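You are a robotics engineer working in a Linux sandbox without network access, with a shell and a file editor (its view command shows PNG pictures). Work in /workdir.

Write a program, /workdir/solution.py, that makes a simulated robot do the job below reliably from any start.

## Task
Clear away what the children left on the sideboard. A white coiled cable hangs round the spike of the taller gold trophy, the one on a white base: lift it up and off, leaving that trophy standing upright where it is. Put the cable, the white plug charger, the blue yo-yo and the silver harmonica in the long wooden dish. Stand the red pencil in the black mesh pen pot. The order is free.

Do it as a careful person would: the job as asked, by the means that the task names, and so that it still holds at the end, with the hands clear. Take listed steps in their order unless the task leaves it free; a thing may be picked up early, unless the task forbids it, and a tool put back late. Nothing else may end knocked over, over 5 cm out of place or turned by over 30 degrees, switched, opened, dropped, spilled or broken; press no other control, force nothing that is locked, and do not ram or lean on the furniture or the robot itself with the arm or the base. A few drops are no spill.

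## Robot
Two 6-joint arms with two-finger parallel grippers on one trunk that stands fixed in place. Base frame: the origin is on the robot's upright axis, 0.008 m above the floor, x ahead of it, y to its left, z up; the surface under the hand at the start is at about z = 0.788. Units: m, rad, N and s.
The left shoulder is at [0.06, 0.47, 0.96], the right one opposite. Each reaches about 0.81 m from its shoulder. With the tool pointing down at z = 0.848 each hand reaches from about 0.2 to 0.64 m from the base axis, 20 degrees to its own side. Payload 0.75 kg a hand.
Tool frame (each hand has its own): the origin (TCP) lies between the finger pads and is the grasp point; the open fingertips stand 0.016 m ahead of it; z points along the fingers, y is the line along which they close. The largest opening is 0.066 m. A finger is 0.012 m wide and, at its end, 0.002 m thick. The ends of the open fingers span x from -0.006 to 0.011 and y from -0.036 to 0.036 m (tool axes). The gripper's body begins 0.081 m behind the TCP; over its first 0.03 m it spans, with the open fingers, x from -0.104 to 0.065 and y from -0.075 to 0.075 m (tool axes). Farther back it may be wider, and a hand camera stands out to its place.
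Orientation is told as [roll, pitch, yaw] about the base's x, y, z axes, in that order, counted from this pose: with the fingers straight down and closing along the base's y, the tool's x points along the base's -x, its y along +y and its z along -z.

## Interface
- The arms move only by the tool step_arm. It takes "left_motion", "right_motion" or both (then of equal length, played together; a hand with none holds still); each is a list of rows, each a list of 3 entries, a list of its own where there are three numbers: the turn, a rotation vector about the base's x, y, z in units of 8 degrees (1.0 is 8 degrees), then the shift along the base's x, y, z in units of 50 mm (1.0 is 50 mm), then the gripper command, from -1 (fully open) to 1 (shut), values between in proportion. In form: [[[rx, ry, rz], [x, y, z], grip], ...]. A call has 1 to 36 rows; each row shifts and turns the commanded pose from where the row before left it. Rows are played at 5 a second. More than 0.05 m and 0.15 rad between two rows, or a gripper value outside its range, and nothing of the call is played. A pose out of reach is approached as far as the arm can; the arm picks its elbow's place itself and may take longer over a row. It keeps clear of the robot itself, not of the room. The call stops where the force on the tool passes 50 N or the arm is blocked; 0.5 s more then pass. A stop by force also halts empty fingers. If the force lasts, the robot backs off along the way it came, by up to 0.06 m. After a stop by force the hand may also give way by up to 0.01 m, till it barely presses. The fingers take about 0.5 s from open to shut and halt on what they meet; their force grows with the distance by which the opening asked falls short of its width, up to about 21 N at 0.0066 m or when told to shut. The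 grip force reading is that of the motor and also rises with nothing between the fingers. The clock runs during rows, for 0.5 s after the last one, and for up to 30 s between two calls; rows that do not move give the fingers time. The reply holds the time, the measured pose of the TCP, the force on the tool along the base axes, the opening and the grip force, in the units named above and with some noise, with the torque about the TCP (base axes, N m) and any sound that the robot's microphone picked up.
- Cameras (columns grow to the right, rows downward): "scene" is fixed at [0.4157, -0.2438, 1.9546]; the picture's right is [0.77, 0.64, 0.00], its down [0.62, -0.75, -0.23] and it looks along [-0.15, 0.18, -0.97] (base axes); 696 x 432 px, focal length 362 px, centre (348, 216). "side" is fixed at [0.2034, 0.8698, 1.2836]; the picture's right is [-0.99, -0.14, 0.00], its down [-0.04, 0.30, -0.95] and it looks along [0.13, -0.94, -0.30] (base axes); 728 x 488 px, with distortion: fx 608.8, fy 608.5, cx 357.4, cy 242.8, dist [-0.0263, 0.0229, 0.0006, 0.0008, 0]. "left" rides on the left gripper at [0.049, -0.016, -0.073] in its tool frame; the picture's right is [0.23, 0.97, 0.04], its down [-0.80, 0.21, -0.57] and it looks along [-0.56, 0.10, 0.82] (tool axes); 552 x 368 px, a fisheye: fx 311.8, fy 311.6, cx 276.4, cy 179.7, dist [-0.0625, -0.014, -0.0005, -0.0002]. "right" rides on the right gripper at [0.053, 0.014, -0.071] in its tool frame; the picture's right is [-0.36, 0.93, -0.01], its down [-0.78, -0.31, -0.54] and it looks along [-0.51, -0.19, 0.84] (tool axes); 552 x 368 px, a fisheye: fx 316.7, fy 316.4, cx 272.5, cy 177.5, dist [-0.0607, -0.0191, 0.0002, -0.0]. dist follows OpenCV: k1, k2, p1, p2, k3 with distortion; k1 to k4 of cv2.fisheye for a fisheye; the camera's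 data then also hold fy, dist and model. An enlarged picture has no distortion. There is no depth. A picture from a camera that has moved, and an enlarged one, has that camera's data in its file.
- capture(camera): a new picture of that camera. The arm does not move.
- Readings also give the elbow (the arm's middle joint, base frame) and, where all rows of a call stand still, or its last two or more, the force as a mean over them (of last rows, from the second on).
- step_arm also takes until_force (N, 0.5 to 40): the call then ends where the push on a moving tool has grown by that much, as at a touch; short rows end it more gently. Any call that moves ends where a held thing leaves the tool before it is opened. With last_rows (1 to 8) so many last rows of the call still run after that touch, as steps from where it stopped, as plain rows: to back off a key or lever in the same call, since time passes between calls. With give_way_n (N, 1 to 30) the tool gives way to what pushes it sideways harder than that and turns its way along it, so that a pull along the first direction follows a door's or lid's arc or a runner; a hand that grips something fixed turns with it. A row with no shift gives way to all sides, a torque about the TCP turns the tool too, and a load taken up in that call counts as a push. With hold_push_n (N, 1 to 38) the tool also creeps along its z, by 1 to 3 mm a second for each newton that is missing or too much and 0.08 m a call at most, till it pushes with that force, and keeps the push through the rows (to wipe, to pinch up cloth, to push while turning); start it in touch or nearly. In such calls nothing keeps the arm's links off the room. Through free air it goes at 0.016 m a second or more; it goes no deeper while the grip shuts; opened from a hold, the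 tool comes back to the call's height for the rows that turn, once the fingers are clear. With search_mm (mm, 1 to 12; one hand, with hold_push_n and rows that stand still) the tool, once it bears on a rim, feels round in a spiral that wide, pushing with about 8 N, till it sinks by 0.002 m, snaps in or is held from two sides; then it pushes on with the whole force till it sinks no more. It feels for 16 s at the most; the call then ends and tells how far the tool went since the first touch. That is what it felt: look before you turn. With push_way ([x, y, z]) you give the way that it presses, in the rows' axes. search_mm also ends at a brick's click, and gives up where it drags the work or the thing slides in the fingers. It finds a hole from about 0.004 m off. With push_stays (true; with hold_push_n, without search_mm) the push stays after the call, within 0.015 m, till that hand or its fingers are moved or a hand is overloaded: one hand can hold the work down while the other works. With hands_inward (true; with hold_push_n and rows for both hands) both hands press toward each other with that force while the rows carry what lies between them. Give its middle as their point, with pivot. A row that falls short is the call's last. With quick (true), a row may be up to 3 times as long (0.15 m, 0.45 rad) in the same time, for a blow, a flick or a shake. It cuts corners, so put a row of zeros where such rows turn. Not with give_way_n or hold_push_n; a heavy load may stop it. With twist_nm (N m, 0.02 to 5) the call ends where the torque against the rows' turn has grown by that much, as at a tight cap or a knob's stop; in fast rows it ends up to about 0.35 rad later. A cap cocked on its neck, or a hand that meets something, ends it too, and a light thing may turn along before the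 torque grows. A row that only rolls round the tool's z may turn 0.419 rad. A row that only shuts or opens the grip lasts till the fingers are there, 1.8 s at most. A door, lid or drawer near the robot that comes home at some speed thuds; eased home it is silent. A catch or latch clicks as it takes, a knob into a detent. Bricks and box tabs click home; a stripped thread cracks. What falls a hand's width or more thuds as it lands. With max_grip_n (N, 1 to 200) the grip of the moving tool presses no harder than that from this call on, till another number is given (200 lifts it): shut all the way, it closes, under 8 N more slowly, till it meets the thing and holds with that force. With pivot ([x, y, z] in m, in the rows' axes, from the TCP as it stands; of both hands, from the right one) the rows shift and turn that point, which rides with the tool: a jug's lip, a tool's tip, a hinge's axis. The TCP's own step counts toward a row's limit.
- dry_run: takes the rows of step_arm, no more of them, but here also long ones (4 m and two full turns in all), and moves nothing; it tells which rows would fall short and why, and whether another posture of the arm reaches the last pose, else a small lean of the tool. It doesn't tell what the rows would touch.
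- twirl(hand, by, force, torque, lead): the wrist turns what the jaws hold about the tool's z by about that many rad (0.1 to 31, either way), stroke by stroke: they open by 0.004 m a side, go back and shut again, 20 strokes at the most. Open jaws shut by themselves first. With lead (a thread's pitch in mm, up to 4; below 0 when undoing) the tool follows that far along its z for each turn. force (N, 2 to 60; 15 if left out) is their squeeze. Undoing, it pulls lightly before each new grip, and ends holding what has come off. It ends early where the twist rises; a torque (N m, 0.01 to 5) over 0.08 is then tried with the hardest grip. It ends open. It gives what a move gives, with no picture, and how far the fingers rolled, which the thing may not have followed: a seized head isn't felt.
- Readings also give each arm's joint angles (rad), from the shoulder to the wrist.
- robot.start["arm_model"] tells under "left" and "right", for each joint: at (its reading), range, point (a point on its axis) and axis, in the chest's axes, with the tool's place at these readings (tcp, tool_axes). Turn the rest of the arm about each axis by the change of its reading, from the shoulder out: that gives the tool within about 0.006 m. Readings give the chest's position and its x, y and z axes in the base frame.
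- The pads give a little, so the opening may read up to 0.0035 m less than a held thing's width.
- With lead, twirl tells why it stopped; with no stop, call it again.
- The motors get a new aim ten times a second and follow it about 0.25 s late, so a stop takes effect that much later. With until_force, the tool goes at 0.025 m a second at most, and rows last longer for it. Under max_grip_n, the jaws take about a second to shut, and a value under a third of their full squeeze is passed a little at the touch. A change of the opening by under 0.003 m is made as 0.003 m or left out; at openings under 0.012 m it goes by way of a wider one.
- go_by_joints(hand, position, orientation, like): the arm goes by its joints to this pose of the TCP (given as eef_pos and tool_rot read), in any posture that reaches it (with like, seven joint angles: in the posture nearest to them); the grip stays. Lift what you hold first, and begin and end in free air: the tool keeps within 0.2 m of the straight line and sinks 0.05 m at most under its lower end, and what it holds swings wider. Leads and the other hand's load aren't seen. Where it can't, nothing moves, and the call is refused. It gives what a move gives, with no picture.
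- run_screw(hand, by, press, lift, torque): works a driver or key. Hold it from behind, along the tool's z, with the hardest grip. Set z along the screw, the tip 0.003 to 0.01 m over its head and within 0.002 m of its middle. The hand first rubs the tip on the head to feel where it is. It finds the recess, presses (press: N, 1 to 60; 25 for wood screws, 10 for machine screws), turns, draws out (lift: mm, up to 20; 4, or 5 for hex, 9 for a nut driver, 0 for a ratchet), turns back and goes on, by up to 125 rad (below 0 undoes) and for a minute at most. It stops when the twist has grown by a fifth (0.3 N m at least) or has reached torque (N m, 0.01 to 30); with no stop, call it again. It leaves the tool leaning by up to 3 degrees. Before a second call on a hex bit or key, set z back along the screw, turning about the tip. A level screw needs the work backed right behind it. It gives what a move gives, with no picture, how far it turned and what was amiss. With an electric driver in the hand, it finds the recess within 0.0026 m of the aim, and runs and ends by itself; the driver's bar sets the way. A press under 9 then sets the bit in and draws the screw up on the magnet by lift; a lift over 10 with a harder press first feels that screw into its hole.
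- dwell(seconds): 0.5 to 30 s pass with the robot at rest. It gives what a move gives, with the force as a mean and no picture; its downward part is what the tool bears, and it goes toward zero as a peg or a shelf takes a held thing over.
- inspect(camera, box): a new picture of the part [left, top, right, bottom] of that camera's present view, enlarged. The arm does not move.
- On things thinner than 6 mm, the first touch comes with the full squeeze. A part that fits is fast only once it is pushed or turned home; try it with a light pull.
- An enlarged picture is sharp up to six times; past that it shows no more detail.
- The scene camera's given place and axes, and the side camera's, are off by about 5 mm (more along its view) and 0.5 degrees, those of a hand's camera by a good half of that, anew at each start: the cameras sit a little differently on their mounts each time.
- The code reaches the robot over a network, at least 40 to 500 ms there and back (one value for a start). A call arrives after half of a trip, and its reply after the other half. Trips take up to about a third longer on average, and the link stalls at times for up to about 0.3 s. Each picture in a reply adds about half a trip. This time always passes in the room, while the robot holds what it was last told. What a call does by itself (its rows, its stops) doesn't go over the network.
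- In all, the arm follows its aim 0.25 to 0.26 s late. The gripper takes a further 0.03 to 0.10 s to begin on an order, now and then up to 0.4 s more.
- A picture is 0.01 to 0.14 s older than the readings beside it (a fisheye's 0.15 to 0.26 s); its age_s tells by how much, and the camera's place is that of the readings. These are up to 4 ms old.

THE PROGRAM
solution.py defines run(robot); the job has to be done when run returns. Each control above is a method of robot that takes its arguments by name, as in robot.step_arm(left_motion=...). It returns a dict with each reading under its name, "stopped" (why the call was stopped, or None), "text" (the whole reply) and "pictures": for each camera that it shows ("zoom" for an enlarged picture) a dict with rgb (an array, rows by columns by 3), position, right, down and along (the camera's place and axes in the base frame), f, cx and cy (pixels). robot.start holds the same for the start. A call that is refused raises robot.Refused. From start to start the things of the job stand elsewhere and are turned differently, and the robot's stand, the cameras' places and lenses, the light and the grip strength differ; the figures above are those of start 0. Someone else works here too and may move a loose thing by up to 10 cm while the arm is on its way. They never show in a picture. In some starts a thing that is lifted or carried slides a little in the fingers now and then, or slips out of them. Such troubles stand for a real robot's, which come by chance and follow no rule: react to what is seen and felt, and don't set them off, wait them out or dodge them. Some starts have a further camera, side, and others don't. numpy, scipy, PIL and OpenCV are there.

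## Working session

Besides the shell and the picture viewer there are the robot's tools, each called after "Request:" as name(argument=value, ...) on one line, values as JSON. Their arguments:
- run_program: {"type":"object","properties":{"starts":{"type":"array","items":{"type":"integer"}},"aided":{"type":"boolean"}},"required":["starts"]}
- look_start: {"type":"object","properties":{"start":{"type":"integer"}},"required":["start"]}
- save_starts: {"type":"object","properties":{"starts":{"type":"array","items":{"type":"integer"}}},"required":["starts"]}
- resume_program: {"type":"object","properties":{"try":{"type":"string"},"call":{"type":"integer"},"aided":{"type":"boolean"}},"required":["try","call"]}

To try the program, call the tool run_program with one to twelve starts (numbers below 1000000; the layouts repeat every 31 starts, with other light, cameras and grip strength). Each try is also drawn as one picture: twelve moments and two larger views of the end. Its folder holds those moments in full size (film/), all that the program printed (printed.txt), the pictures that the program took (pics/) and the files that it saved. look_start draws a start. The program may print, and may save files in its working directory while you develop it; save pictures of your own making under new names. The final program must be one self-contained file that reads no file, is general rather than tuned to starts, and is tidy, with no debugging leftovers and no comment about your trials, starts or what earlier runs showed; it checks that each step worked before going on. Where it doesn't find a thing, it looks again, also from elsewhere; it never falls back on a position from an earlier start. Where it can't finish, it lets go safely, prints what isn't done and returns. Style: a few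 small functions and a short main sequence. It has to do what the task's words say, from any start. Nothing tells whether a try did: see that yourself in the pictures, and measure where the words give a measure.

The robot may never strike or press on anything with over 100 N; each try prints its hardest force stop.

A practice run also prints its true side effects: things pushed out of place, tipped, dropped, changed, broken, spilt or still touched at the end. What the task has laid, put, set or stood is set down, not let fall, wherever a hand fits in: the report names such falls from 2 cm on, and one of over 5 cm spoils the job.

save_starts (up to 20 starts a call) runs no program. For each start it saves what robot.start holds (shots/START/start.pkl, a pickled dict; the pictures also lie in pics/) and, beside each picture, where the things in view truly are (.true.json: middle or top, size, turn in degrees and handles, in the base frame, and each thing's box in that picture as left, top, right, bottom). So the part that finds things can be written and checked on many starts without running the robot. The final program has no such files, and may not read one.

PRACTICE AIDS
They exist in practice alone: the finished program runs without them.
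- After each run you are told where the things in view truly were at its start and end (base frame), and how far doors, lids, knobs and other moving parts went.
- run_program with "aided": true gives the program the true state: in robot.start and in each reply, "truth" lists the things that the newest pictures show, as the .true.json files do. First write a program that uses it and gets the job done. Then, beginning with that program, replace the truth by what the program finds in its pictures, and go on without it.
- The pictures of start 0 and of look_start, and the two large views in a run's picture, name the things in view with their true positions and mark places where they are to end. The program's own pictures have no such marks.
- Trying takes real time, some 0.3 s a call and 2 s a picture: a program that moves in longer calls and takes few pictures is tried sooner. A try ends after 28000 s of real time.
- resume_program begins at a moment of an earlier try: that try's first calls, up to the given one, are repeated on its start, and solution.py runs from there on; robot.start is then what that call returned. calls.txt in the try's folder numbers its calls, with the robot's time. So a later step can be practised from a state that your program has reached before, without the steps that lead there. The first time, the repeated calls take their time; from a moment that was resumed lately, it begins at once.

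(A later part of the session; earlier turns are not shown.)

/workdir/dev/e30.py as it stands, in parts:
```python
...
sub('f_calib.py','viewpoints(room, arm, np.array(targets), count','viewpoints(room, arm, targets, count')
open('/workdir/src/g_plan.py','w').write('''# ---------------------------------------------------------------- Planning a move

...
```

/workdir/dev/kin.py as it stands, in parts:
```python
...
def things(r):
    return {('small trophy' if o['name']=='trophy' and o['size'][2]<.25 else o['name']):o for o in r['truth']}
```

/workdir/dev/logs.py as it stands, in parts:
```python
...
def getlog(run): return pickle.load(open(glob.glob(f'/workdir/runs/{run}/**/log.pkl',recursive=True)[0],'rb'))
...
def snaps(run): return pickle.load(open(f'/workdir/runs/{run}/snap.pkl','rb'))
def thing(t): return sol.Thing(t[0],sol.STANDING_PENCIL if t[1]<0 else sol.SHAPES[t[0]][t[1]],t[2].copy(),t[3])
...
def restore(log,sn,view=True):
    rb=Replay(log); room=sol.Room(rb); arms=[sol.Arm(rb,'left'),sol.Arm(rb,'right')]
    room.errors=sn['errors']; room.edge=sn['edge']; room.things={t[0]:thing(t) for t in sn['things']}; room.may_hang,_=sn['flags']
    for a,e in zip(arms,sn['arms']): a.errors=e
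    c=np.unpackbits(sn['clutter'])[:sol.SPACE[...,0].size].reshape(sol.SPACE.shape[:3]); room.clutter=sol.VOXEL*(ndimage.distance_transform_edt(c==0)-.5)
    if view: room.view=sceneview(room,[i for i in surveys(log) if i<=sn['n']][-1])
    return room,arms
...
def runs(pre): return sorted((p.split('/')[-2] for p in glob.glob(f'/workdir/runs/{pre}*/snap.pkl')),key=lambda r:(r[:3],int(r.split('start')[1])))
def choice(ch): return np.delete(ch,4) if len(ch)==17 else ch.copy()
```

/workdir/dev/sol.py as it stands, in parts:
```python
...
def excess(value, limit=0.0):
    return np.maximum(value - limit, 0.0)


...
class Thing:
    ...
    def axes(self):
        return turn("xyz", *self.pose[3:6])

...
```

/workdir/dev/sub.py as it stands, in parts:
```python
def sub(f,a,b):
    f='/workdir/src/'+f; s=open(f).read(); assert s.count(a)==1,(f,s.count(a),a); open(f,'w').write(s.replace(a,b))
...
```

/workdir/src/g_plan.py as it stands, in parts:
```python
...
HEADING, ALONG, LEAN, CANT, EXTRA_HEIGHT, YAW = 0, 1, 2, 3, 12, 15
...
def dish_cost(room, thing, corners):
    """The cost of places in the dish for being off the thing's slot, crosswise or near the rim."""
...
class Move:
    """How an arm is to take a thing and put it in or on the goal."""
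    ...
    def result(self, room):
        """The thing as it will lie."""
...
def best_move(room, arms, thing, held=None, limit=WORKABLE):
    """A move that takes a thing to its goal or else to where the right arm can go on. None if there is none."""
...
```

```bash
cd /workdir; cat src/b_shapes.py; cat dev/sol.py dev/sub.py dev/build.sh; nproc
```

```text
# ---------------------------------------------------------------- What the things look like (mm)

WHITE, BLUE, BROWN, RED, DARK = range(5)


def loop(tint, half_x, half_y, z, power=2, count=32, tube=0, rise=0, hole=False, start=0.5):
    """Edges round a superellipse. Each row: point, tangent, tube radius, half height, tint."""
    angle = np.linspace(0, 2 * np.pi, 721)
    circle = vectors(np.cos(angle), np.sin(angle))
    curve = np.sign(circle) * np.abs(circle) ** (2 / power) * [half_x, half_y]
    run = np.r_[0, np.cumsum(length(np.diff(curve, axis=0)))]
    stops = (np.arange(count) + start) * run[-1] / count
    x, y = (np.interp(stops, run, part) for part in curve.T)
    dx, dy = (np.interp(stops, run, part) * (-1 if hole else 1) for part in unit(np.gradient(curve, axis=0)).T)
    return vectors(x, y, z, dx, dy, 0, tube, rise, tint)


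def rod(tint, start, end, radii, count):
    """Edges along both sides of a rod or cone."""
    points = np.linspace(start, end, count).T
    radius = np.linspace(*radii, count)
    return np.vstack([vectors(*points, *(side * np.subtract(end, start)), radius, 0, tint) for side in (1, -1)])


def block(half_x, half_y, corner, bottom, top, x=0, wall=np.inf):
    """An upright solid with rounded corners, hollow if it has a wall."""
    return np.array([x, half_x, half_y, corner, bottom, top, wall]) * MM


def disc(radius, bottom, top, wall=np.inf):
    return block(radius, radius, radius, bottom, top, wall=wall)


ROUND = np.zeros((1, 3))
OBLONG = vectors(0, 0, np.radians(np.arange(0, 180, 10)))
TILTED = np.array([[0, 0, 0], [0.7, 0, 0], [0, 0.7, 0], [0.5, 0.5, 0], [0.5, -0.5, 0]])


class Shape:
    """A thing's edges, for finding it, and its solid blocks, for keeping clear of it."""

    def __init__(self, attitudes, edges, blocks, size_range=0.09):
        self.attitudes, self.blocks, self.size_range = attitudes, blocks, size_range
        edges = np.vstack(edges)
        self.points, self.tangents = edges[:, :3] * MM, edges[:, 3:6]
        self.tube, self.rise, self.tints = edges[:, 6:7] * MM, edges[:, 7:8] * MM, edges[:, 8]
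        self.width, self.height = min(2 * blocks[0][2], blocks[0][6]), blocks[0][5]


# The first shape of each thing is the usual one; a second one is the thing lying on its side.
SHAPES = {
    "dish": [Shape(OBLONG, [loop(BROWN, 150, 68, 46, 3.3, 64)],
                   [block(126, 63, 50, 0, 22, wall=12),
                    block(138, 66, 53, 22, 35, wall=10), block(148, 68, 55, 35, 48, wall=8)])],
    "pen pot": [Shape(ROUND, [loop(DARK, 40, 40, 4, rise=3), loop(DARK, 38, 38, 96, count=20, tube=2),
                              loop(DARK, 38, 38, 96, count=12, tube=2, hole=True)],
                      [disc(41, 0, 99, wall=5)], 0.04)],
    "cable": [Shape(TILTED, [loop(WHITE, 30, 30, 7, tube=4.3, rise=2.2),
                             loop(WHITE, 30, 30, 7, tube=4.3, rise=2.2, hole=True)],
                    [disc(35, 1, 13, wall=10), block(23, 26, 12, 2, 12, x=58)])],
    "trophy": [Shape(ROUND, [loop(BROWN, 34, 34, 212, count=20), loop(BROWN, 18, 18, 38, count=12),
                             loop(WHITE, 28, 28, 18, 12, 24, rise=18),
                             rod(BROWN, (0, 0, 90), (0, 0, 122), (8, 20), 4),
                             rod(BROWN, (0, 0, 130), (0, 0, 178), (21, 25), 6),
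                             rod(BROWN, (0, 0, 185), (0, 0, 208), (26.5, 33), 4)],
                     [block(29, 29, 3, 0, 38), disc(14, 38, 110), disc(26, 110, 185), disc(35, 185, 206),
                      disc(35, 206, 214, wall=5), disc(8, 206, 238), disc(11.5, 238, 270), disc(14.5, 270, 346)],
                     0.06)],
    "yo-yo": [Shape(ROUND, [loop(BLUE, 21, 21, 18, tube=6, rise=10)], [disc(27.5, 0, 36)]),
              Shape(OBLONG, [loop(BLUE, 21.5, 12, 27, 5, tube=6, rise=12)], [block(27.5, 18, 6, 0, 55)])],
    "pencil": [Shape(OBLONG, [rod(RED, (-61, 0, 3.5), (61, 0, 3.5), (3.6, 3.6), 18),
                              [[65, 0, 3.5, 0, 1, 0, 0, 0, RED], [-65, 0, 3.5, 0, -1, 0, 0, 0, RED]] * 3,
                              rod(BROWN, (68, 0, 3.5), (76, 0, 3.5), (3, 1.5), 4)],
                     [block(75, 3.6, 1, 0, 7, x=8)], 0.02)],
    "harmonica": [Shape(OBLONG, [loop(WHITE, 47, 10, 18, 14, 40, tube=3)], [block(51, 14, 2, 0, 21.5)]),
                  Shape(OBLONG, [loop(WHITE, 48, 8, 14, 14, 40, tube=3, rise=10)], [block(51, 11, 2, 0, 28)])],
    "charger": [Shape(OBLONG, [loop(WHITE, 19, 13.5, 12, 9, tube=4.5, rise=7),
                               rod(WHITE, (31, 9.5, 12), (36, 9.5, 12), (1.5, 1.5), 2),
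                               rod(WHITE, (31, -9.5, 12), (36, -9.5, 12), (1.5, 1.5), 2)],
                      [block(24, 18, 5, 0, 24), block(8, 11, 1, 10, 14, x=31)]),
                Shape(OBLONG, [loop(WHITE, 19, 7.5, 18, 9, tube=4.5, rise=13),
                               rod(WHITE, (31, 0, 27), (36, 0, 27), (1.5, 1.5), 3)],
                      [block(24, 12, 5, 0, 36), block(8, 2, 1, 7, 29, x=31)])],
}


@dataclass
class Thing:
    """A shape at a pose: x, y, z of its foot, its turns about x, y and z, and its scale."""
    name: str
    shape: Shape
    pose: np.ndarray
    score: float = 0.0

    @property
    def origin(self):
        return self.pose[:3]

    @property
    def axes(self):
        return turn("xyz", *self.pose[3:6])

    @property
    def scale(self):
        return self.pose[6]

    def turned(self, angle):
        return replace(self, pose=self.pose + [0, 0, 0, 0, 0, angle, 0])

    def hulls(self):
        """Points round the bottom and top of each block, in the thing's own axes."""
        for x, half_x, half_y, corner, bottom, top, _ in self.shape.blocks:
            rim = loop(0, half_x, half_y, 0, 2 * min(half_x, half_y) / corner, 16, start=0)[:, :3]
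            yield np.vstack([rim + [x, 0, bottom], rim + [x, 0, top]]) * self.scale

    def distance(self, points):
        """How far the points are outside the thing."""
        x, y, z = np.moveaxis((points - self.origin) @ self.axes / self.scale, -1, 0)
        nearest = np.inf
        for middle, half_x, half_y, corner, bottom, top, wall in self.shape.blocks:
            dx, dy = abs(x - middle) - half_x + corner, abs(y) - half_y + corner
            side = beyond(dx, dy) - corner
            nearest = np.minimum(nearest, beyond(np.maximum(side, -side - wall), np.maximum(z - top, bottom - z)))
        return nearest * self.scale


def beyond(first, second):
    """The signed distance from a corner, given the distances beyond its two sides."""
    return np.sqrt(excess(first) ** 2 + excess(second) ** 2) + np.minimum(np.maximum(first, second), 0)


"""Clear the sideboard: cable, charger, yo-yo and harmonica into the dish, pencil into the pen pot.

The things are found by fitting their outlines to the pictures. The arms are calibrated against
them with the hand cameras. Then one thing at a time is planned, moved and looked for again.
Lengths are in metres and angles in radians, unless they are marked as millimetres.
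"""
from copy import copy
from dataclasses import dataclass, replace

import cv2
import numpy as np
from scipy import ndimage
from scipy.optimize import least_squares
from scipy.sparse.csgraph import dijkstra
from scipy.spatial.transform import Rotation

MM = 0.001
UP = np.array([0.0, 0.0, 1.0])
RANDOM = np.random.default_rng(0)


# ---------------------------------------------------------------- Geometry and search

def turn(axes, *angles):
    """Rotation matrices for successive turns about the named axes."""
    result = np.eye(3)
    for axis, angle in zip(axes, angles):
        i, j = {"x": (1, 2), "y": (2, 0), "z": (0, 1)}[axis]
        step = np.tile(np.eye(3), np.shape(angle) + (1, 1))
        step[..., i, i] = step[..., j, j] = np.cos(angle)
        step[..., j, i], step[..., i, j] = np.sin(angle), -np.sin(angle)
        result = result @ step
    return result


def length(vectors):
    return np.sqrt(np.einsum("...i,...i", vectors, vectors))


def unit(vectors):
    return vectors / (length(vectors)[..., None] + 1e-12)


def vectors(*parts):
    return np.stack(np.broadcast_arrays(*parts), axis=-1)


def placed(points, origin, axes):
    """Points given in a frame, or in each of many frames, as seen from outside it."""
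    return np.expand_dims(origin, -2) + points @ np.swapaxes(axes, -1, -2)


def excess(value, limit=0.0):
    return np.maximum(value - limit, 0.0)


def search(cost, seeds, spread, rounds, lines=4, brood=128, last_step=0.05):
    """Breed ever fewer lines of parameter rows towards the least cost. Returns the best row and its cost."""
    best = seeds[np.argsort(cost(seeds))]
    for step, count in np.geomspace([1, lines], [last_step, 1], rounds):
        best = best[:round(count)]
        size = len(best), brood // len(best), len(spread)
        young = best[:, None] + RANDOM.normal(size=size) * (RANDOM.random(size) < 0.4) * spread * step
        young[:, 0] = best
        costs = cost(np.vstack(young)).reshape(size[:2])
        best = young[np.arange(len(best)), costs.argmin(axis=1)][np.argsort(costs.min(axis=1))]
    return best[0], costs.min()


# ---------------------------------------------------------------- What the things look like (mm)

WHITE, BLUE, BROWN, RED, DARK = range(5)


def loop(tint, half_x, half_y, z, power=2, count=32, tube=0, rise=0, hole=False, start=0.5):
    """Edges round a superellipse. Each row: point, tangent, tube radius, half height, tint."""
    angle = np.linspace(0, 2 * np.pi, 721)
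    circle = vectors(np.cos(angle), np.sin(angle))
    curve = np.sign(circle) * np.abs(circle) ** (2 / power) * [half_x, half_y]
    run = np.r_[0, np.cumsum(length(np.diff(curve, axis=0)))]
    stops = (np.arange(count) + start) * run[-1] / count
    x, y = (np.interp(stops, run, part) for part in curve.T)
    dx, dy = (np.interp(stops, run, part) * (-1 if hole else 1) for part in unit(np.gradient(curve, axis=0)).T)
    return vectors(x, y, z, dx, dy, 0, tube, rise, tint)


def rod(tint, start, end, radii, count):
    """Edges along both sides of a rod or cone."""
    points = np.linspace(start, end, count).T
    radius = np.linspace(*radii, count)
    return np.vstack([vectors(*points, *(side * np.subtract(end, start)), radius, 0, tint) for side in (1, -1)])


def block(half_x, half_y, corner, bottom, top, x=0, wall=np.inf):
    """An upright solid with rounded corners, hollow if it has a wall."""
    return np.array([x, half_x, half_y, corner, bottom, top, wall]) * MM


def disc(radius, bottom, top, wall=np.inf):
    return block(radius, radius, radius, bottom, top, wall=wall)


ROUND = np.zeros((1, 3))
OBLONG = vectors(0, 0, np.radians(np.arange(0, 180, 10)))
TILTED = np.array([[0, 0, 0], [0.7, 0, 0], [0, 0.7, 0], [0.5, 0.5, 0], [0.5, -0.5, 0]])


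class Shape:
    """A thing's edges, for finding it, and its solid blocks, for keeping clear of it."""

    def __init__(self, attitudes, edges, blocks, size_range=0.09):
        self.attitudes, self.blocks, self.size_range = attitudes, blocks, size_range
        edges = np.vstack(edges)
        self.points, self.tangents = edges[:, :3] * MM, edges[:, 3:6]
        self.tube, self.rise, self.tints = edges[:, 6:7] * MM, edges[:, 7:8] * MM, edges[:, 8]
        self.width, self.height = min(2 * blocks[0][2], blocks[0][6]), blocks[0][5]


# The first shape of each thing is the usual one; a second one is the thing lying on its side.
SHAPES = {
    "dish": [Shape(OBLONG, [loop(BROWN, 150, 68, 46, 3.3, 64)],
                   [block(126, 63, 50, 0, 22, wall=12),
                    block(138, 66, 53, 22, 35, wall=10), block(148, 68, 55, 35, 48, wall=8)])],
    "pen pot": [Shape(ROUND, [loop(DARK, 40, 40, 4, rise=3), loop(DARK, 38, 38, 96, count=20, tube=2),
                              loop(DARK, 38, 38, 96, count=12, tube=2, hole=True)],
                      [disc(41, 0, 99, wall=5)], 0.04)],
    "cable": [Shape(TILTED, [loop(WHITE, 30, 30, 7, tube=4.3, rise=2.2),
                             loop(WHITE, 30, 30, 7, tube=4.3, rise=2.2, hole=True)],
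                    [disc(35, 1, 13, wall=10), block(23, 26, 12, 2, 12, x=58)])],
    "trophy": [Shape(ROUND, [loop(BROWN, 34, 34, 212, count=20), loop(BROWN, 18, 18, 38, count=12),
                             loop(WHITE, 28, 28, 18, 12, 24, rise=18),
                             rod(BROWN, (0, 0, 90), (0, 0, 122), (8, 20), 4),
                             rod(BROWN, (0, 0, 130), (0, 0, 178), (21, 25), 6),
                             rod(BROWN, (0, 0, 185), (0, 0, 208), (26.5, 33), 4)],
                     [block(29, 29, 3, 0, 38), disc(14, 38, 110), disc(26, 110, 185), disc(35, 185, 206),
                      disc(35, 206, 214, wall=5), disc(8, 206, 238), disc(11.5, 238, 270), disc(14.5, 270, 346)],
                     0.06)],
    "yo-yo": [Shape(ROUND, [loop(BLUE, 21, 21, 18, tube=6, rise=10)], [disc(27.5, 0, 36)]),
              Shape(OBLONG, [loop(BLUE, 21.5, 12, 27, 5, tube=6, rise=12)], [block(27.5, 18, 6, 0, 55)])],
    "pencil": [Shape(OBLONG, [rod(RED, (-61, 0, 3.5), (61, 0, 3.5), (3.6, 3.6), 18),
                              [[65, 0, 3.5, 0, 1, 0, 0, 0, RED], [-65, 0, 3.5, 0, -1, 0, 0, 0, RED]] * 3,
                              rod(BROWN, (68, 0, 3.5), (76, 0, 3.5), (3, 1.5), 4)],
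                     [block(75, 3.6, 1, 0, 7, x=8)], 0.02)],
    "harmonica": [Shape(OBLONG, [loop(WHITE, 47, 10, 18, 14, 40, tube=3)], [block(51, 14, 2, 0, 21.5)]),
                  Shape(OBLONG, [loop(WHITE, 48, 8, 14, 14, 40, tube=3, rise=10)], [block(51, 11, 2, 0, 28)])],
    "charger": [Shape(OBLONG, [loop(WHITE, 19, 13.5, 12, 9, tube=4.5, rise=7),
                               rod(WHITE, (31, 9.5, 12), (36, 9.5, 12), (1.5, 1.5), 2),
                               rod(WHITE, (31, -9.5, 12), (36, -9.5, 12), (1.5, 1.5), 2)],
                      [block(24, 18, 5, 0, 24), block(8, 11, 1, 10, 14, x=31)]),
                Shape(OBLONG, [loop(WHITE, 19, 7.5, 18, 9, tube=4.5, rise=13),
                               rod(WHITE, (31, 0, 27), (36, 0, 27), (1.5, 1.5), 3)],
                      [block(24, 12, 5, 0, 36), block(8, 2, 1, 7, 29, x=31)])],
}


@dataclass
class Thing:
    """A shape at a pose: x, y, z of its foot, its turns about x, y and z, and its scale."""
    name: str
    shape: Shape
    pose: np.ndarray
    score: float = 0.0

    @property
    def origin(self):
        return self.pose[:3]

    @property
    def axes(self):
        return turn("xyz", *self.pose[3:6])

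    @property
    def scale(self):
        return self.pose[6]

    def turned(self, angle):
        return replace(self, pose=self.pose + [0, 0, 0, 0, 0, angle, 0])

    def hulls(self):
        """Points round the bottom and top of each block, in the thing's own axes."""
        for x, half_x, half_y, corner, bottom, top, _ in self.shape.blocks:
            rim = loop(0, half_x, half_y, 0, 2 * min(half_x, half_y) / corner, 16, start=0)[:, :3]
            yield np.vstack([rim + [x, 0, bottom], rim + [x, 0, top]]) * self.scale

    def distance(self, points):
< truncated lines 317-1244 >
...st of grips that tend to fail."""
    sine = np.sin(choices[:, HEADING])
    if thing.name == "cable":  # where the plugs leave the coil, a finger would land on their leads
        return 15 * excess(-sine * np.sign(choices[:, ALONG]), 0.6)
    if thing.name == "charger":  # held near its corners, or canted on its ends, it is squeezed out
        askew = np.interp(abs(sine), [0.1, 0.45, 0.6, 0.9, 0.985, 1], [0, 3, 40, 40, 5, 4])
        return askew + 220 * (sine * choices[:, CANT]) ** 2
    return 0


def dish_cost(room, thing, corners):
    """The cost of places in the dish for being off the thing's slot, crosswise or near the rim."""
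    dish = room.things["dish"]
    slot = dish.origin + dish.axes[:, 0] * np.sign(dish.axes[1, 0]) * dish.scale * SLOTS[thing.name]
    if thing.name == "harmonica" and room.is_done("cable"):  # the floor is full, so it goes on top of the coil
        slot = room.things["cable"].origin
    off_slot = length(((corners.min(axis=1) + corners.max(axis=1)) / 2 - slot)[:, :2])
    across = np.ptp(corners @ dish.axes[:, 1], axis=1)
    return 80 * off_slot + 300 * excess(across, 0.09) + 20 * excess(room.in_dish(corners).max(axis=1), 0.75)


def table_cost(room, thing, corners, yaw):
    """The cost of places on the sideboard for being near its edge, or unhandy for the right arm."""
    way = (corners.mean(axis=1) - SHOULDERS["right"])[:, :2]
    crosswise = np.sin(yaw - np.arctan2(way[:, 1], way[:, 0])) ** 2 * (thing.shape.attitudes is OBLONG)
    return 300 * excess(0.04 - room.depth(corners).min(axis=1)) + 25 * excess(length(way), 0.45) + 2 * crosswise


def awkwardness(room, arm, thing, goal, choices, first):
    """The cost of moves, from the given waypoint on, for being out of reach, for a poor grip and for a poor place."""
    places, tools, corners = waypoints(room, thing, goal, choices)
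    joints = arm.joints_for(places, tools)
    jumps = excess(abs(np.diff(joints, axis=1)), 0.9).sum(axis=2) * (np.arange(WITHDRAWN) != LIFTED)
    used = abs(choices / LIMITS) * (np.arange(len(LIMITS)) >= (0 if first == HOVER else PUT.start))
    cost = 1000 * np.hstack([strain(joints, 0.03)[:, first:], jumps[:, first:], excess(used, 1)]).sum(axis=1)
    cost += used ** 2 @ PRICES + grip_cost(thing, choices) * (first == HOVER)
    cost += (1 + tools[:, [HOVER, ABOVE], 2] @ arm.mount[1][:, 2]).sum(axis=1)  # the camera should look down
    cost += (excess(0.85 - joints[:, [GRIPPED, SET_DOWN], 2]) ** 2).sum(axis=1) / 0.09  # a straight arm is unsteady
    cost += (6 if thing.name == "harmonica" else 20) * excess(choices[:, EXTRA_HEIGHT])
    cost += 0.1 * abs(joints[:, ABOVE] - joints[:, LIFTED])[:, 3:].sum(axis=1)
    lying = placed(corners, places[:, SET_DOWN], tools[:, SET_DOWN])
    if goal == "dish":
        cost += dish_cost(room, thing, lying)
    if goal == "table":
        cost += table_cost(room, thing, lying, choices[:, YAW])
    return cost


def tightness(room, arm, thing, goal, choices, first):
    """The cost of moves, from the given waypoint on, for coming close to things."""
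    places, tools, corners = waypoints(room, thing, goal, choices)
    stops = np.array([0, 0.5, 0.8, 1, 2, 2.4, 2.7, 3, 4, 4.4, 4.7, 5, 5.3, 6])  # at and between the waypoints
    spares = np.select([stops == HOVER, (stops > GRIPPED) & (stops < SET_DOWN)], [WIDEST, 0], SPARE)
    joints = excess(1 - abs(stops[:, None] - np.arange(7))) @ arm.joints_for(places, tools)
    gaps = arm.gaps(room, joints, jaws(thing, spares, choices[:, [HEADING]]), thing.name)
    fingers, body = gaps[..., :2 * len(FINGER)].min(axis=-1), gaps[..., 2 * len(FINGER):].min(axis=-1)
    carrying = joints[:, (stops >= FREED) & (stops <= SET_DOWN)]
    load = room.distance(placed(corners[:, None], *arm.tool(carrying)), thing.name).min(axis=2)
    rising, sinking = (half.min(axis=1) for half in np.hsplit(load, 2))
    cost = 10 * excess(1 - sinking / MM) + 2 * np.exp(-excess(sinking) / (3 * MM))
    if first == HOVER and not room.hangs(thing):
        cost += 3 * excess(1 - rising / 0.012)
    if goal == "table":
        cost += 12 * excess(1 - load[:, -1] / 0.04) ** 2
    for part in [stops >= ABOVE] + [stops <= LIFTED] * (first == HOVER):
        for gap, least in ((fingers[:, part].min(axis=1) / MM, 1.5), (body[:, part].min(axis=1) / MM, 6)):
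            cost += 3 * excess(least - gap) + 2 * np.exp(-excess(gap, least) / (2 * least))
    return cost


@dataclass
class Move:
    """How an arm is to take a thing and put it in or on the goal."""
    arm: Arm
    thing: Thing
    goal: str
    choice: np.ndarray
    cost: float

    def poses(self, room):
        places, tools, _ = waypoints(room, self.thing, self.goal, self.choice[None])
        return list(zip(places[0], tools[0]))

    def load(self, room):
        return self.thing.name, waypoints(room, self.thing, self.goal, self.choice[None])[2][0]

    def result(self, room):
        """The thing as it will lie."""
        if self.goal == "pen pot":
            return Thing("pencil", STANDING_PENCIL, room.things["pen pot"].pose)
        (x, y, _), = laid(room, self.thing, self.goal, *self.choice[np.r_[ALONG, PUT], None])[0]
        pose = np.array([x, y, room.table + FLOORS[self.goal], 0, 0, self.choice[YAW], self.thing.scale])
        return replace(self.thing, pose=pose)


def plan(room, arm, thing, goal, held=None):
    """The best move that can be found. If the thing is already held by a move, its grip is kept."""
    def cost(choices):
        return sum(part(room, arm, thing, goal, choices, first) for part in (awkwardness, tightness))

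    first = ABOVE if held else HOVER
    spread = np.array([0.5, 0.4, 0.3, 0.1, 0.4, 0.15, 0.15, 0.15, 0.012, 0.012, 0.25, 0.25, 0.2, 0.08, 0.08, 0.5])
    seeds = RANDOM.uniform(-1, 1, (24000, len(LIMITS))) * np.minimum(LIMITS, 6.3 * spread)
    if held:
        seeds[:, :PUT.start], spread[:PUT.start] = held.choice[:PUT.start], 0
    awkward = excess(awkwardness(room, arm, thing, goal, seeds, first), 12)
    seeds, rounds = seeds[np.argsort(awkward)[:500]], 35 if awkward.min() < 500 else 1
    for _ in range(3):
        choice, least = search(cost, seeds, spread, rounds, 20, 160, 0.15)
        if not 9 < least < 100:  # good enough, or hopeless
            break
        seeds = np.vstack([choice, RANDOM.permutation(seeds)[::2]])
    return Move(arm, thing, goal, choice, least)


def best_move(room, arms, thing, held=None, limit=WORKABLE):
    """A move that takes a thing to its goal or else to where the right arm can go on. None if there is none."""
    def cheapest(goal):
        return min((plan(room, arm, thing, goal, held) for arm in arms), key=lambda move: move.cost)

    # The grip that takes the cable off the trophy is too flat for the dish, so it is laid aside and gripped anew.
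    moves = [] if room.hangs(thing) else [cheapest(JOBS[thing.name])]
    detour = 6 if thing.origin[1] > 0 else 18
    if not moves or moves[0].cost > detour + 4:
        moves.append(cheapest("table"))
    return min((move for move in moves if move.cost < limit),
               key=lambda move: move.cost + detour * (move.goal == "table"), default=None)


# ---------------------------------------------------------------- Doing the job

def study_trophy(room, arm):
    """Look at the trophy from several sides, to learn how high and how askew the coil hangs. True if it is seen."""
    cable, trophy = room.things["cable"], room.things["trophy"]
    close = look_at(room, arm, cable.origin + MM * loop(WHITE, 40, 40, 15, count=6)[:, :3], 3, 0.15, 0.26)
    views = [room.view.uncovered(), *close]
    cable.pose[3:5] = 0  # from above alone, a tilt can't be told from its opposite
    cable = fit(cable, views, shift=4 * MM, lift=7 * MM, tilt=0.4, tries=9000)
    room.things["cable"] = aim_plugs(cable, views, either_way_up=False)
    trophy.pose[6] = np.clip((cable.origin[2] - room.table) / CUP_HEIGHT, 0.94, 1.06)  # the coil rests on the cup
    room.things["trophy"] = fit(trophy, views, shift=8 * MM, yaw=0.6, scale=0, tries=2000)
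    return any(contrast(cable.shape, cable.pose[None], view, 2.2 * MM)[0] > SEEN - 0.1 for view in close)


def look_for(room, arms, name):
    """Search with the hand cameras, above all where the thing is thought to be and where tall things may hide it."""
    points = room.table_points()[::40]
    points = points[abs(points[:, 1]) < 0.45]
    hidden = points[room.view.look_up(room.view.hidden, points) > 0]
    supposed, views = [thing for thing in room.things.values() if thing.name == name], []
    for arm in arms:
        targets = [RANDOM.permutation(part)[:20] for part in (points, hidden)] + [each.origin for each in supposed] * 8
        views += look_at(room, arm, np.vstack(targets), 3, 0.22, 0.35)
        park(room, arm)
    room.recognise(name, views, supposed)


def is_in_place(room, move):
    """Look at the thing from close by and correct its place. False if it isn't where it was expected."""
    if room.hangs(move.thing):
        return room.still_there("trophy", move.arm)
    seen = fit(move.thing, [move.arm.look(room)], scale=0.005)
    if seen.score < SEEN - 0.07 or length(seen.origin - move.thing.origin) > 0.014:
        room.missed(move.thing)
        return False
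    move.thing = seen
    return True


def pick_up(room, move):
    """Grip the thing and lift it. True if the hand then holds it."""
    arm = move.arm
    arm.grip(WIDEST)
    if not travel(room, arm, arm.joints_for(*move.poses(room)[HOVER])) or not is_in_place(room, move):
        return False
    poses, opening = move.poses(room), jaws(move.thing, SPARE, move.choice[HEADING])
    arm.grip(opening)
    if arm.slide(*poses[GRIPPED], stages=4, touching=True):
        arm.grip(0)
        if arm.holds and arm.width > 0.25 * move.thing.shape.width:
            arm.slide(*poses[FREED])
            arm.slide(*poses[LIFTED], stages=3 if room.hangs(move.thing) else 1)
            return arm.holds
    arm.grip(opening)
    arm.slide(*poses[HOVER])
    return False


def hangs_straight(room, move):
    """Whether the held pencil sits in the fingers as it was gripped. If it has swivelled, the move is corrected."""
    view, swivels = room.scene_view(False, move.arm), np.linspace(-0.9, 0.9, 37)
    grips, axes = hold_on(move.thing, *(move.choice[GRIP] + np.outer(swivels, np.arange(GRIP.stop) == LEAN)).T)
    shaft = vectors(np.linspace(-0.063, 0.063, 22), 0, 3.5 * MM)
    shafts = placed((shaft - grips[:, None]) @ axes, *move.arm.tool(move.arm.joints))
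    red = np.argwhere(view.tints[RED][::2, ::2] > 0.75)[:, ::-1] * 2
    gaps = np.minimum(length(view.pixels(shafts)[:, :, None] - red), 25)
    unexplained = gaps.min(axis=1).sum(axis=1) / max((gaps.min(axis=(0, 1)) < 25).sum(), 30)
    unseen = (gaps.min(axis=2, initial=25) * (1 - view.look_up(view.hidden, shafts))).mean(axis=1)
    swivel = swivels[np.argmin(unexplained + unseen + 3 * abs(swivels))]
    if abs(swivel) > 0.12:
        move.choice[LEAN] += swivel
    return abs(swivel) <= 0.12


def let_go(arm, place, axes):
    arm.grip(arm.width + SPARE)
    arm.slide(place, axes)


def leave(room, move):
    """Lower the held thing onto whatever is below it, and let go."""
    (place, axes), (name, corners) = move.arm.tool(move.arm.joints), move.load(room)
    places = place - np.arange(0, 0.5, 2 * MM)[:, None] * UP
    corners = placed(corners, places, axes)
    free = np.minimum(room.distance(corners, name), corners[..., 2] - room.table).min(axis=1) > 3 * MM
    move.arm.slide(places[free.argmin()], axes, stages=6, touching=True)
    let_go(move.arm, place, axes)


def set_down(room, move):
    """Carry the held thing to its place, lower it and let go. If the place is no longer good, choose anew."""
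    arm = move.arm
    for attempt in range(5):
        poses = move.poses(room)
        arrived = travel(room, arm, arm.joints_for(*poses[ABOVE]), move.load(room))
        ready = arrived and (move.goal == "table" or room.still_there(move.goal, arm))
        if ready and (move.goal != "pen pot" or hangs_straight(room, move)):
            arm.slide(*poses[SET_DOWN], stages=4, touching=True)
            if arm.holds and length(arm.place - poses[SET_DOWN][0]) < 0.015:
                let_go(arm, *poses[WITHDRAWN])
                room.things[move.thing.name] = move.result(room)
                return True
            arm.slide(*poses[ABOVE])
        if not arm.holds:
            return False
        move = attempt < 2 and best_move(room, [arm], move.thing, move) or plan(room, arm, move.thing, "table", move)
        if move.cost > WORKABLE:
            break
    leave(room, move)
    return False


def next_move(room, arms, name, setbacks):
    """Find the thing and its goal, from elsewhere if need be, and plan a move: a tighter one after setbacks."""
    for needed in (name, JOBS[name]):
        if needed not in room.things or needed == name and setbacks >= 2:
            look_for(room, arms, needed)
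        if needed not in room.things:
            return None
    if room.hangs(room.things[name]) and not study_trophy(room, arms[0]):
        room.missed(room.things[name])
        return None
    return best_move(room, arms, room.things[name], limit=WORKABLE + 3 * setbacks)


def carry_out(room, arms, move):
    """Make the move, with the other arm out of the way. True if the thing was set down."""
    for arm in arms:
        if arm is not move.arm:
            park(room, arm)
    done = pick_up(room, move) and set_down(room, move)
    if done and move.thing.name == "cable":
        room.may_hang = False
    return done


def clear_away(room, arms):
    """Move one thing at a time and see where it lies afterwards. A thing that gives trouble waits for the others."""
    setbacks = dict.fromkeys(JOBS, 0.0)
    while waiting := [name for name in JOBS if not room.is_done(name) and setbacks[name] < 8]:
        name = min(waiting, key=lambda each: setbacks[each] // 3)
        move = next_move(room, arms, name, setbacks[name])
        setbacks[name] += 0.3 if move and carry_out(room, arms, move) else 1
        for arm in arms:
            park(room, arm)
        room.survey()


def run(robot):
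    room, arms = Room(robot), [Arm(robot, "left"), Arm(robot, "right")]
    for arm in arms:
        arm.fold()
    if any(calibrate(room, arms) for _ in range(3)):
        clear_away(room, arms)
    for name, goal in JOBS.items():
        if not room.is_done(name):
            print(f"Not done: the {name} is not in the {goal}.")
def sub(f,a,b):
    f='/workdir/src/'+f; s=open(f).read(); assert s.count(a)==1,(f,s.count(a),a); open(f,'w').write(s.replace(a,b))
def between(f,a,z,b):
    f='/workdir/src/'+f; s=open(f).read(); i=s.index(a); j=s.index(z,i+1) if z else len(s); open(f,'w').write(s[:i]+b+s[j:])
#!/bin/bash
cat /workdir/src/[a-y]_*.py > /workdir/dev/sol.py
if [ "$1" = dev ]; then cat /workdir/src/[a-z]_*.py > /workdir/solution.py; fi
if [ "$1" = final ]; then cp /workdir/dev/sol.py /workdir/solution.py; fi
2
```

```bash
cd /workdir; cat src/d_room.py
```

```text
# ---------------------------------------------------------------- What is known of the room

JOBS = {"cable": "dish", "yo-yo": "dish", "charger": "dish", "harmonica": "dish", "pencil": "pen pot"}
TABLE_DEPTH, CUP_HEIGHT, SPIKE_HEIGHT = 0.45, 0.216, 0.346
STANDING_PENCIL = Shape(ROUND, [loop(RED, 40, 40, 120)], [disc(62, 90, 158)])
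VOXEL = 0.01
SPACE = vectors(*np.meshgrid(*(np.arange(*span, VOXEL) for span in ((0.1, 0.9), (-0.7, 0.7), (0, 0.6))), indexing="ij"))


class Room:
    """The sideboard, the things on it and the space that other things take up."""

    def __init__(self, robot):
        self.robot = robot
        self.errors = np.zeros(7)  # the scene camera's shift and turn, and the table's height
        self.edge = np.array([0.3, 0.0])  # the front edge: its x at y = 0, and its slope
        self.things, self.view, self.clutter = {}, None, None
        self.may_hang = True  # whether the cable can still be on the trophy
        self.misses = []  # things that a hand's camera did not find where the scene camera showed them

    @property
    def table(self):
        return 0.795 + self.errors[6]

    def depth(self, points):
        """How far the points lie behind the sideboard's front edge."""
        return points[..., 0] - self.edge[0] - self.edge[1] * points[..., 1]

    def on_table(self, margin=0.0):
        return abs(self.depth(AREA) - TABLE_DEPTH / 2) < TABLE_DEPTH / 2 - margin

    def table_points(self):
        return AREA[self.on_table(0.02)] + UP * self.table

    def hangs(self, thing):
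        return thing is not None and thing.name == "cable" and thing.origin[2] > self.table + 0.1

    def in_dish(self, points):
        """Under 1 for points within the dish's rim."""
        dish = self.things["dish"]
        return (abs(((points - dish.origin) @ dish.axes)[..., :2] / dish.scale / [0.143, 0.063]) ** 3.3).sum(axis=-1)

    def is_done(self, name):
        thing = self.things.get(name)
        if not thing or JOBS.get(name) not in self.things:
            return False
        if name == "pencil":
            return thing.shape is STANDING_PENCIL
        return not self.hangs(thing) and self.in_dish(thing.origin) < 0.8

    def enlargements(self, whole):
        """Enlarged parts of the scene camera's picture that between them show the sideboard."""
        size, (eye, axes) = np.array(whole["rgb"].shape[1::-1]), camera_frame(whole)
        wanted = lens(whole, (AREA[12:-24:8, 60:-20:8].reshape(-1, 3) + UP * self.table - eye) @ axes).clip(0, size - 1)
        low, span = wanted.min(axis=0), np.ptp(wanted, axis=0) + 1
        step = span / np.ceil(span / (size * whole["f"] / 1100))
        tiles, counts = np.unique((wanted - low) // step, axis=0, return_counts=True)
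        for tile in tiles[counts > 20]:
            box = np.r_[low + tile * step - 1, low + (tile + 1) * step + 1].clip(0, np.tile(size, 2))
            yield self.robot.inspect(camera="scene", box=box.tolist())["pictures"]["zoom"]

    def scene_view(self, sharp, arm=None):
        """What the scene camera sees now, past the arm if one is out; if sharp, put together from enlarged parts."""
        def locate():
            return eye + self.errors[:3], turn("xyz", *self.errors[3:6]) @ axes

        whole = self.robot.capture(camera="scene")["pictures"]["scene"]
        picture = overhead_picture(whole, list(self.enlargements(whole)) if sharp else [], self.table)
        (eye, axes), blind = camera_frame(picture), grow(picture["rgb"].max(axis=2) == 0, 5)
        for middle, radius in zip(*arm.balls(arm.joints, arm.width)) if arm else ():
            pixel, size = lens(picture, (middle - eye) @ axes), (radius + 0.012) * picture["f"] / (eye - middle)[2]
            cv2.circle(blind, pixel.astype(int), int(size), 1, -1)
        return View(picture, locate, blind, self.table_points())

    def survey(self):
        """Look at the sideboard, with the arms out of the way, and bring everything up to date."""
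        view = self.scene_view(sharp=True)
        view.mark_busy()
        self.find_edge(view)
        self.update(view)
        self.map_clutter(view)
        self.view = view

    def update(self, view):
        """Find each thing in turn; what one covers can't be taken for a later one."""
        for name in SHAPES:
            thing = self.locate(name, view)
            self.things.pop(name, None)
            if thing:
                self.things[name] = thing
                view.busy &= ~grow(view.cover(thing), 9)
                if name != "dish" and not self.hangs(thing):
                    view.hidden |= view.cover(thing)
            if name == "trophy" and "cable" in self.things:
                view.hidden |= view.cover(self.things["cable"])

    def still_there(self, name, arm):
        """Whether a large thing is where it was, seen past the arm above it. If not, all is looked for anew."""
        known, views = self.things[name], [self.scene_view(False, arm), arm.look(self)]
        matches = [known] + [fit(known, views, shift=shift, scale=0, tries=3000) for shift in (2 * MM, 0.05)]
        poses = np.array([match.pose for match in matches])
        best = matches[np.argmax(sum(contrast(known.shape, poses, view, 3 * MM) for view in views) - [0, 0.1, 0.25])]
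        if length(best.origin - known.origin) < 0.008:
            return True
        self.things[name] = best
        self.update(self.scene_view(True, arm))
        self.things[name] = best
        return False

    def missed(self, thing):
        self.misses.append(thing)
        del self.things[thing.name]

    def find_edge(self, view):
        """The front edge is the line along which the warm top meets the cooler floor."""
        def cost(lines):
            y = np.linspace(-0.55, 0.55, 80)
            points = vectors(lines[:, :1] + lines[:, 1:] * y, y, self.table)
            top, floor = (view.tint(points + [step, 0, 0], BROWN) for step in (4 * MM, -4 * MM))
            bare = 1 - view.look_up(view.busy, points + [0.015, 0, 0])
            return -np.nan_to_num(np.tanh(4 * (top - floor)) * bare * np.exp(-(top / 0.3) ** 2)).mean(axis=1)

        lines = vectors(*np.meshgrid(np.arange(0.18, 0.38, 0.004), np.arange(-0.2, 0.2, 0.01))).reshape(-1, 2)
        self.edge, _ = search(cost, lines, [2 * MM, 0.005], rounds=4)
        y = np.array([-0.8, 0.8, 0.8, -0.8])
        floor = vectors(self.edge[0] + self.edge[1] * y + [0.008, 0.008, -0.4, -0.4], y, self.table)
        view.busy &= ~paint(view.busy.shape, [view.pixels(floor)])

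    def locate(self, name, view):
        """Where the view shows a thing: near its last place if it is still there, else anywhere."""
        known = self.things.get(name)
        if name == "trophy":
            return self.locate_trophy(known, view)
        if known and known.shape is not STANDING_PENCIL:
            near = fit(known, [view.uncovered() if self.is_done(name) else view], shift=6 * MM, scale=0.01)
            if near.score > SEEN + 0.05:
                return self.settled(near, [view])
        found = self.search(name, view)
        if found and not (self.is_done(name) and self.was_there(found)):
            return self.settled(found, [view])
        if name == "pencil":
            return Thing(name, STANDING_PENCIL, self.things["pen pot"].pose) if self.pencil_stands(view) else None
        return known if known and self.may_be_there(known, view) else None

    def was_there(self, match):
        """Whether the match already showed in the last survey, while the thing itself was elsewhere."""
        return contrast(match.shape, match.pose[None], self.view.uncovered(), 2.2 * MM)[0] > match.score - 0.15

    def may_be_there(self, thing, view):
        """Whether a thing whose outline isn't seen is largely hidden, or shows in part among others in the dish."""
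        tint = view.tint(placed(thing.scale * thing.shape.points, thing.origin, thing.axes), thing.shape.tints)
        return (np.isnan(tint) | (tint > 0) & self.is_done(thing.name)).mean() > 0.35

    def locate_trophy(self, known, view):
        """The tall trophy is the one under the cable; once known, it is followed from its last place."""
        cable = self.things.get("cable")
        if self.hangs(cable) and (not known or length(cable.origin[:2] - known.origin[:2]) > 0.035):
            pose = np.r_[cable.origin[:2], self.table, 0, 0, 0, known.scale if known else 1]
            return fit(Thing("trophy", SHAPES["trophy"][0], pose), [view], shift=0.015, yaw=1, scale=0, tries=2500)
        if not known:
            return None
        moved = fit(known, [view], shift=0.05, scale=0, tries=3000)
        gain = moved.score - contrast(known.shape, known.pose[None], view, 3.5 * MM)[0]
        return moved if gain > 0.15 and not self.was_there(moved) else known

    def search(self, name, view):
        """The best match anywhere on the sideboard; for the cable also at the height of the trophy's cup."""
        doubts = sum(length(AREA[..., :2] - miss.origin[:2]) < 0.04 for miss in self.misses if miss.name == name)
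        allowed = self.on_table(0.005) & (doubts < 2)
        lying = find(name, view, self.table, allowed)
        if not lying and "dish" in self.things:  # it may lie partly under the dish's rim
            lying = find(name, view.hiding(view.hidden | view.cover(self.things["dish"])), self.table, allowed)
        if name != "cable":
            return lying
        trophy = self.things.get("trophy")
        near = length(AREA[..., :2] - trophy.origin[:2]) < 0.13 if trophy else self.on_table()
        hanging = find(name, view, self.table + CUP_HEIGHT, near, tilt=0.5, tries=3000) if self.may_hang else None
        return hanging if hanging and (not trophy or not lying or hanging.score > lying.score) else lying

    def recognise(self, name, views, supposed):
        """Take the thing to be where two of the hands' views agree on it; a supposed place is tried first."""
        for view in views:
            for other in self.things.keys() - {name, "dish"}:
                view.hidden |= view.cover(self.things[other])
        matches = filter(None, (find(name, view, self.table, self.on_table(0.02)) for view in views))
        for match in supposed + sorted(matches, key=lambda each: -each.score):
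            agreeing = [view for view in views if merit(fit(match, [view]), view) > SEEN]
            if len(agreeing) > 1:
                self.things[name] = self.settled(fit(match, agreeing), agreeing)
                return

    def pencil_stands(self, view):
        """Whether something red shows in and above the pen pot's mouth."""
        if "pen pot" not in self.things:
            return False
        mouth = view.cover(Thing("pencil", STANDING_PENCIL, self.things["pen pot"].pose))
        return (view.tints[RED][mouth > 0] > 0.8).sum() > 12

    def settled(self, thing, views):
        """The thing, resting on what is under it."""
        if thing.name == "cable":
            thing = aim_plugs(thing, views, not self.hangs(thing))
        if not self.hangs(thing):
            in_dish = thing.name in JOBS and "dish" in self.things and self.in_dish(thing.origin) < 0.8
            thing.pose[2] = self.table + (0.01 if in_dish else 0)
        return thing

    def map_clutter(self, view):
        """Distances from the wall and from whatever else may stand on the sideboard."""
        other = view.unexplained() | view.blind
        tall = [view.cover(self.things[name]) for name in ("trophy", "cable") if name in self.things]
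        covered = np.any([view.blind, *tall], axis=0)
        feet, depth, y = SPACE[:, :, :1], self.depth(SPACE[:, :, :1]), SPACE[:, :, :1, 1]
        # Heights don't show from above: allow for a television on the right and for tall things at the back.
        height = np.select([(y < -0.3) & (depth > 0.11), depth > np.where(y > 0.4, 0.37, 0.25)], [0.55, 0.27], 0.07)
        stands = (view.look_up(grow(other, 25), feet + UP * self.table) > 0) & (depth > 0.02) & (SPACE[..., 2] < height)
        stands &= view.look_up(grow(other, 3) | covered & grow(other, 25), SPACE + UP * self.table) > 0
        self.clutter = VOXEL * (ndimage.distance_transform_edt(~(stands | (depth > TABLE_DEPTH))) - 0.5)

    def distance(self, points, without=None):
        """How far the points are from everything but the table's top; exact up to a few centimetres."""
        cells = np.moveaxis(points - SPACE[0, 0, 0] - UP * self.table, -1, 0) / VOXEL
        nearest = ndimage.map_coordinates(self.clutter, cells, order=1, mode="nearest")
        for thing in self.things.values():
            near = length(points[..., :2] - thing.origin[:2]) < (0.22 if thing.name == "dish" else 0.14)
            if thing.name != without and near.any():
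                nearest[near] = np.minimum(nearest[near], thing.distance(points[near]) - 0.02 * self.hangs(thing))
        return nearest
```

```bash
cd /workdir/dev; cat > e37.py <<'E'
from sub import *
sub('g_plan.py','''def dish_cost(room, thing, corners):
    """The cost of places in the dish for being off the thing's slot, crosswise or near the rim."""
''','''def dish_cost(room, thing, corners, yaw):
    """The cost of places in the dish for being off the thing's slot, crosswise or near the rim."""
''')
sub('g_plan.py','''    across = np.ptp(corners @ dish.axes[:, 1], axis=1)
''','''    if thing.name == "cable":  # with its plugs to the left, the coil would crowd the charger
        off_slot += 0.04 * excess(np.sin(yaw))
    across = np.ptp(corners @ dish.axes[:, 1], axis=1)
''')
sub('g_plan.py','cost += dish_cost(room, thing, lying)','cost += dish_cost(room, thing, lying, choices[:, YAW])')
E
cp -r ../src src_v1; python3 e37.py && ./build.sh && cat > t48.py <<'E'
from logs import *
for run in [r for p in sys.argv[1:] for r in runs(p)]:
    log=getlog(run)
    sn=[s for s in snaps(run) if s['tag']=='move' and s['move'][1][0]=='cable' and s['move'][2]=='dish'][0]
    room,arms=restore(log,sn,False); side,t,goal,ch,c=sn['move']; d=room.things['dish']; ax=d.axes[:,0]*np.sign(d.axes[1,0])
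    old=sol.Move(arms[side=='right'],thing(t),goal,choice(ch),c); m=sol.best_move(room,arms,thing(t))
    f=lambda m:'%s %-5s %4.1f plugs %+.0f coil %+3.0f lean %+.2f'%(m.arm.side[0],m.goal,m.cost,np.sin(m.choice[sol.YAW]),(m.result(room).origin-d.origin)@ax*1e3,m.choice[2])
    print('%-8s'%run[9:],f(old),'->',f(m),flush=True)
E
(python3 t48.py 013 015 > o1.txt &  python3 t48.py 014 017 > o2.txt; wait); cat o1.txt o2.txt
```

```text
35       r dish   1.4 plugs -1 coil +20 lean +0.00 -> r dish   1.2 plugs -1 coil +14 lean -0.23
38       r dish   1.0 plugs +1 coil -40 lean -0.32 -> r dish   1.3 plugs -1 coil +14 lean -0.22
52       r dish   1.3 plugs -1 coil +18 lean -0.36 -> r dish   1.5 plugs -1 coil +14 lean -0.28
57       r dish   1.6 plugs +1 coil -42 lean -0.37 -> r dish   2.1 plugs -1 coil +14 lean -0.32
68       r dish   1.2 plugs +1 coil -39 lean -0.29 -> r dish   2.2 plugs -1 coil +14 lean -0.37
70       r dish   1.3 plugs -1 coil +19 lean +0.08 -> r dish   1.0 plugs -1 coil +15 lean -0.32
71       r dish   2.3 plugs -1 coil +20 lean +0.43 -> r dish   2.2 plugs -1 coil +14 lean +0.47
79       r dish   1.2 plugs -1 coil +20 lean -0.41 -> r dish   1.5 plugs -1 coil +15 lean -0.50
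80       r dish   1.2 plugs -1 coil +18 lean -0.15 -> r dish   1.2 plugs -1 coil +13 lean -0.18
90       r dish   0.6 plugs +1 coil -39 lean -0.25 -> r dish   1.4 plugs -1 coil +13 lean -0.21
93       r dish   2.0 plugs +1 coil -36 lean -0.56 -> r dish   2.5 plugs -1 coil +12 lean +0.62
96       r dish   1.4 plugs -1 coil +20 lean -0.24 -> r dish   1.4 plugs -1 coil +14 lean -0.16
136      r dish   1.2 plugs +1 coil -32 lean -0.21 -> r dish   1.3 plugs -1 coil +14 lean -0.17
137      r dish   1.7 plugs -1 coil +15 lean -0.50 -> r dish   1.5 plugs -1 coil +14 lean -0.49
146      r dish   1.3 plugs +1 coil -33 lean -0.05 -> r dish   1.8 plugs -1 coil +14 lean +0.21
147      r dish   2.6 plugs +1 coil -33 lean +0.61 -> r dish   3.5 plugs -1 coil +13 lean +0.62
149      r dish   1.2 plugs +0 coil -35 lean -0.27 -> r dish   1.7 plugs -0 coil +14 lean -0.37
153      r dish   3.7 plugs -1 coil +16 lean +0.69 -> r dish   3.1 plugs -1 coil +15 lean -0.51
154      r dish   1.4 plugs +1 coil -33 lean -0.52 -> r dish   2.0 plugs -1 coil +13 lean -0.31
50001    r dish   3.4 plugs -1 coil +15 lean -0.46 -> r dish   3.9 plugs -1 coil +16 lean -0.37
271828   r dish   3.3 plugs +1 coil -33 lean -0.66 -> r dish   7.3 plugs +1 coil -33 lean +0.74
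314159   r dish   3.1 plugs -1 coil +15 lean +0.51 -> r dish   3.0 plugs -1 coil +14 lean +0.56
777777   r dish   1.4 plugs -1 coil +14 lean -0.10 -> r dish   1.3 plugs -1 coil +14 lean -0.12
999001   l dish   9.0 plugs -1 coil +41 lean -0.63 -> l dish   9.0 plugs -1 coil +23 lean +0.71
125      r dish   1.1 plugs +1 coil -34 lean -0.22 -> r dish   1.7 plugs -1 coil +14 lean -0.34
126      r dish   2.2 plugs +1 coil -32 lean +0.41 -> r dish   1.8 plugs -1 coil +12 lean -0.36
129      r dish   3.2 plugs -1 coil +15 lean +0.40 -> r dish   2.8 plugs -1 coil +15 lean +0.49
134      r dish   1.5 plugs +1 coil -33 lean +0.01 -> r dish   1.8 plugs -1 coil +13 lean -0.41
135      r dish   2.8 plugs +1 coil -34 lean +0.31 -> r dish   3.6 plugs -1 coil +15 lean +0.35
138      r dish   1.1 plugs +1 coil -37 lean -0.32 -> r dish   1.7 plugs -1 coil +15 lean -0.40
139      r dish   1.6 plugs +1 coil -32 lean -0.38 -> r dish   3.0 plugs -1 coil +12 lean -0.46
140      r dish   2.6 plugs -1 coil +11 lean -0.71 -> r dish   3.6 plugs -1 coil +13 lean +0.83
143      r dish   3.1 plugs -1 coil +13 lean +0.58 -> r dish   3.1 plugs -1 coil +13 lean +0.58
144      r dish   5.3 plugs -1 coil +13 lean -0.74 -> r dish   5.6 plugs -1 coil +12 lean -0.59
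148      r dish   2.1 plugs +1 coil -35 lean -0.66 -> r dish   5.9 plugs +1 coil -36 lean +0.69
151      r dish   0.8 plugs +1 coil -32 lean -0.24 -> r dish   1.4 plugs -1 coil +13 lean -0.17
3103     r dish   1.1 plugs -1 coil +14 lean -0.12 -> r dish   1.1 plugs -1 coil +14 lean -0.13
6200     r dish   1.6 plugs -1 coil +12 lean -0.34 -> r dish   1.5 plugs -1 coil +13 lean -0.01
9306     r dish   1.2 plugs +1 coil -32 lean -0.25 -> r dish   2.2 plugs -1 coil +14 lean +0.43
12409    r dish   3.9 plugs -1 coil +13 lean +0.67 -> r dish   3.7 plugs -1 coil +14 lean +0.74
15510    r dish   1.2 plugs -1 coil +15 lean -0.39 -> r dish   1.9 plugs -1 coil +15 lean +0.44
18611    r dish   2.5 plugs -1 coil +16 lean -0.50 -> r dish   2.7 plugs -1 coil +15 lean -0.53
21717    r dish   1.5 plugs +1 coil -35 lean -0.16 -> r dish   1.6 plugs -1 coil +15 lean -0.51
24818    r dish   1.2 plugs -1 coil +12 lean -0.33 -> r dish   1.6 plugs -1 coil +12 lean -0.49
27921    r dish   1.7 plugs -1 coil +12 lean +0.13 -> r dish   1.6 plugs -1 coil +12 lean -0.24
31024    r dish   9.5 plugs +1 coil -32 lean +0.79 -> r dish   8.8 plugs -1 coil +13 lean +1.04
34127    r dish   1.4 plugs +1 coil -33 lean -0.23 -> r dish   1.4 plugs -1 coil +13 lean -0.31
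37228    r dish   1.3 plugs -1 coil +13 lean -0.37 -> r dish   1.4 plugs -1 coil +12 lean +0.01
```

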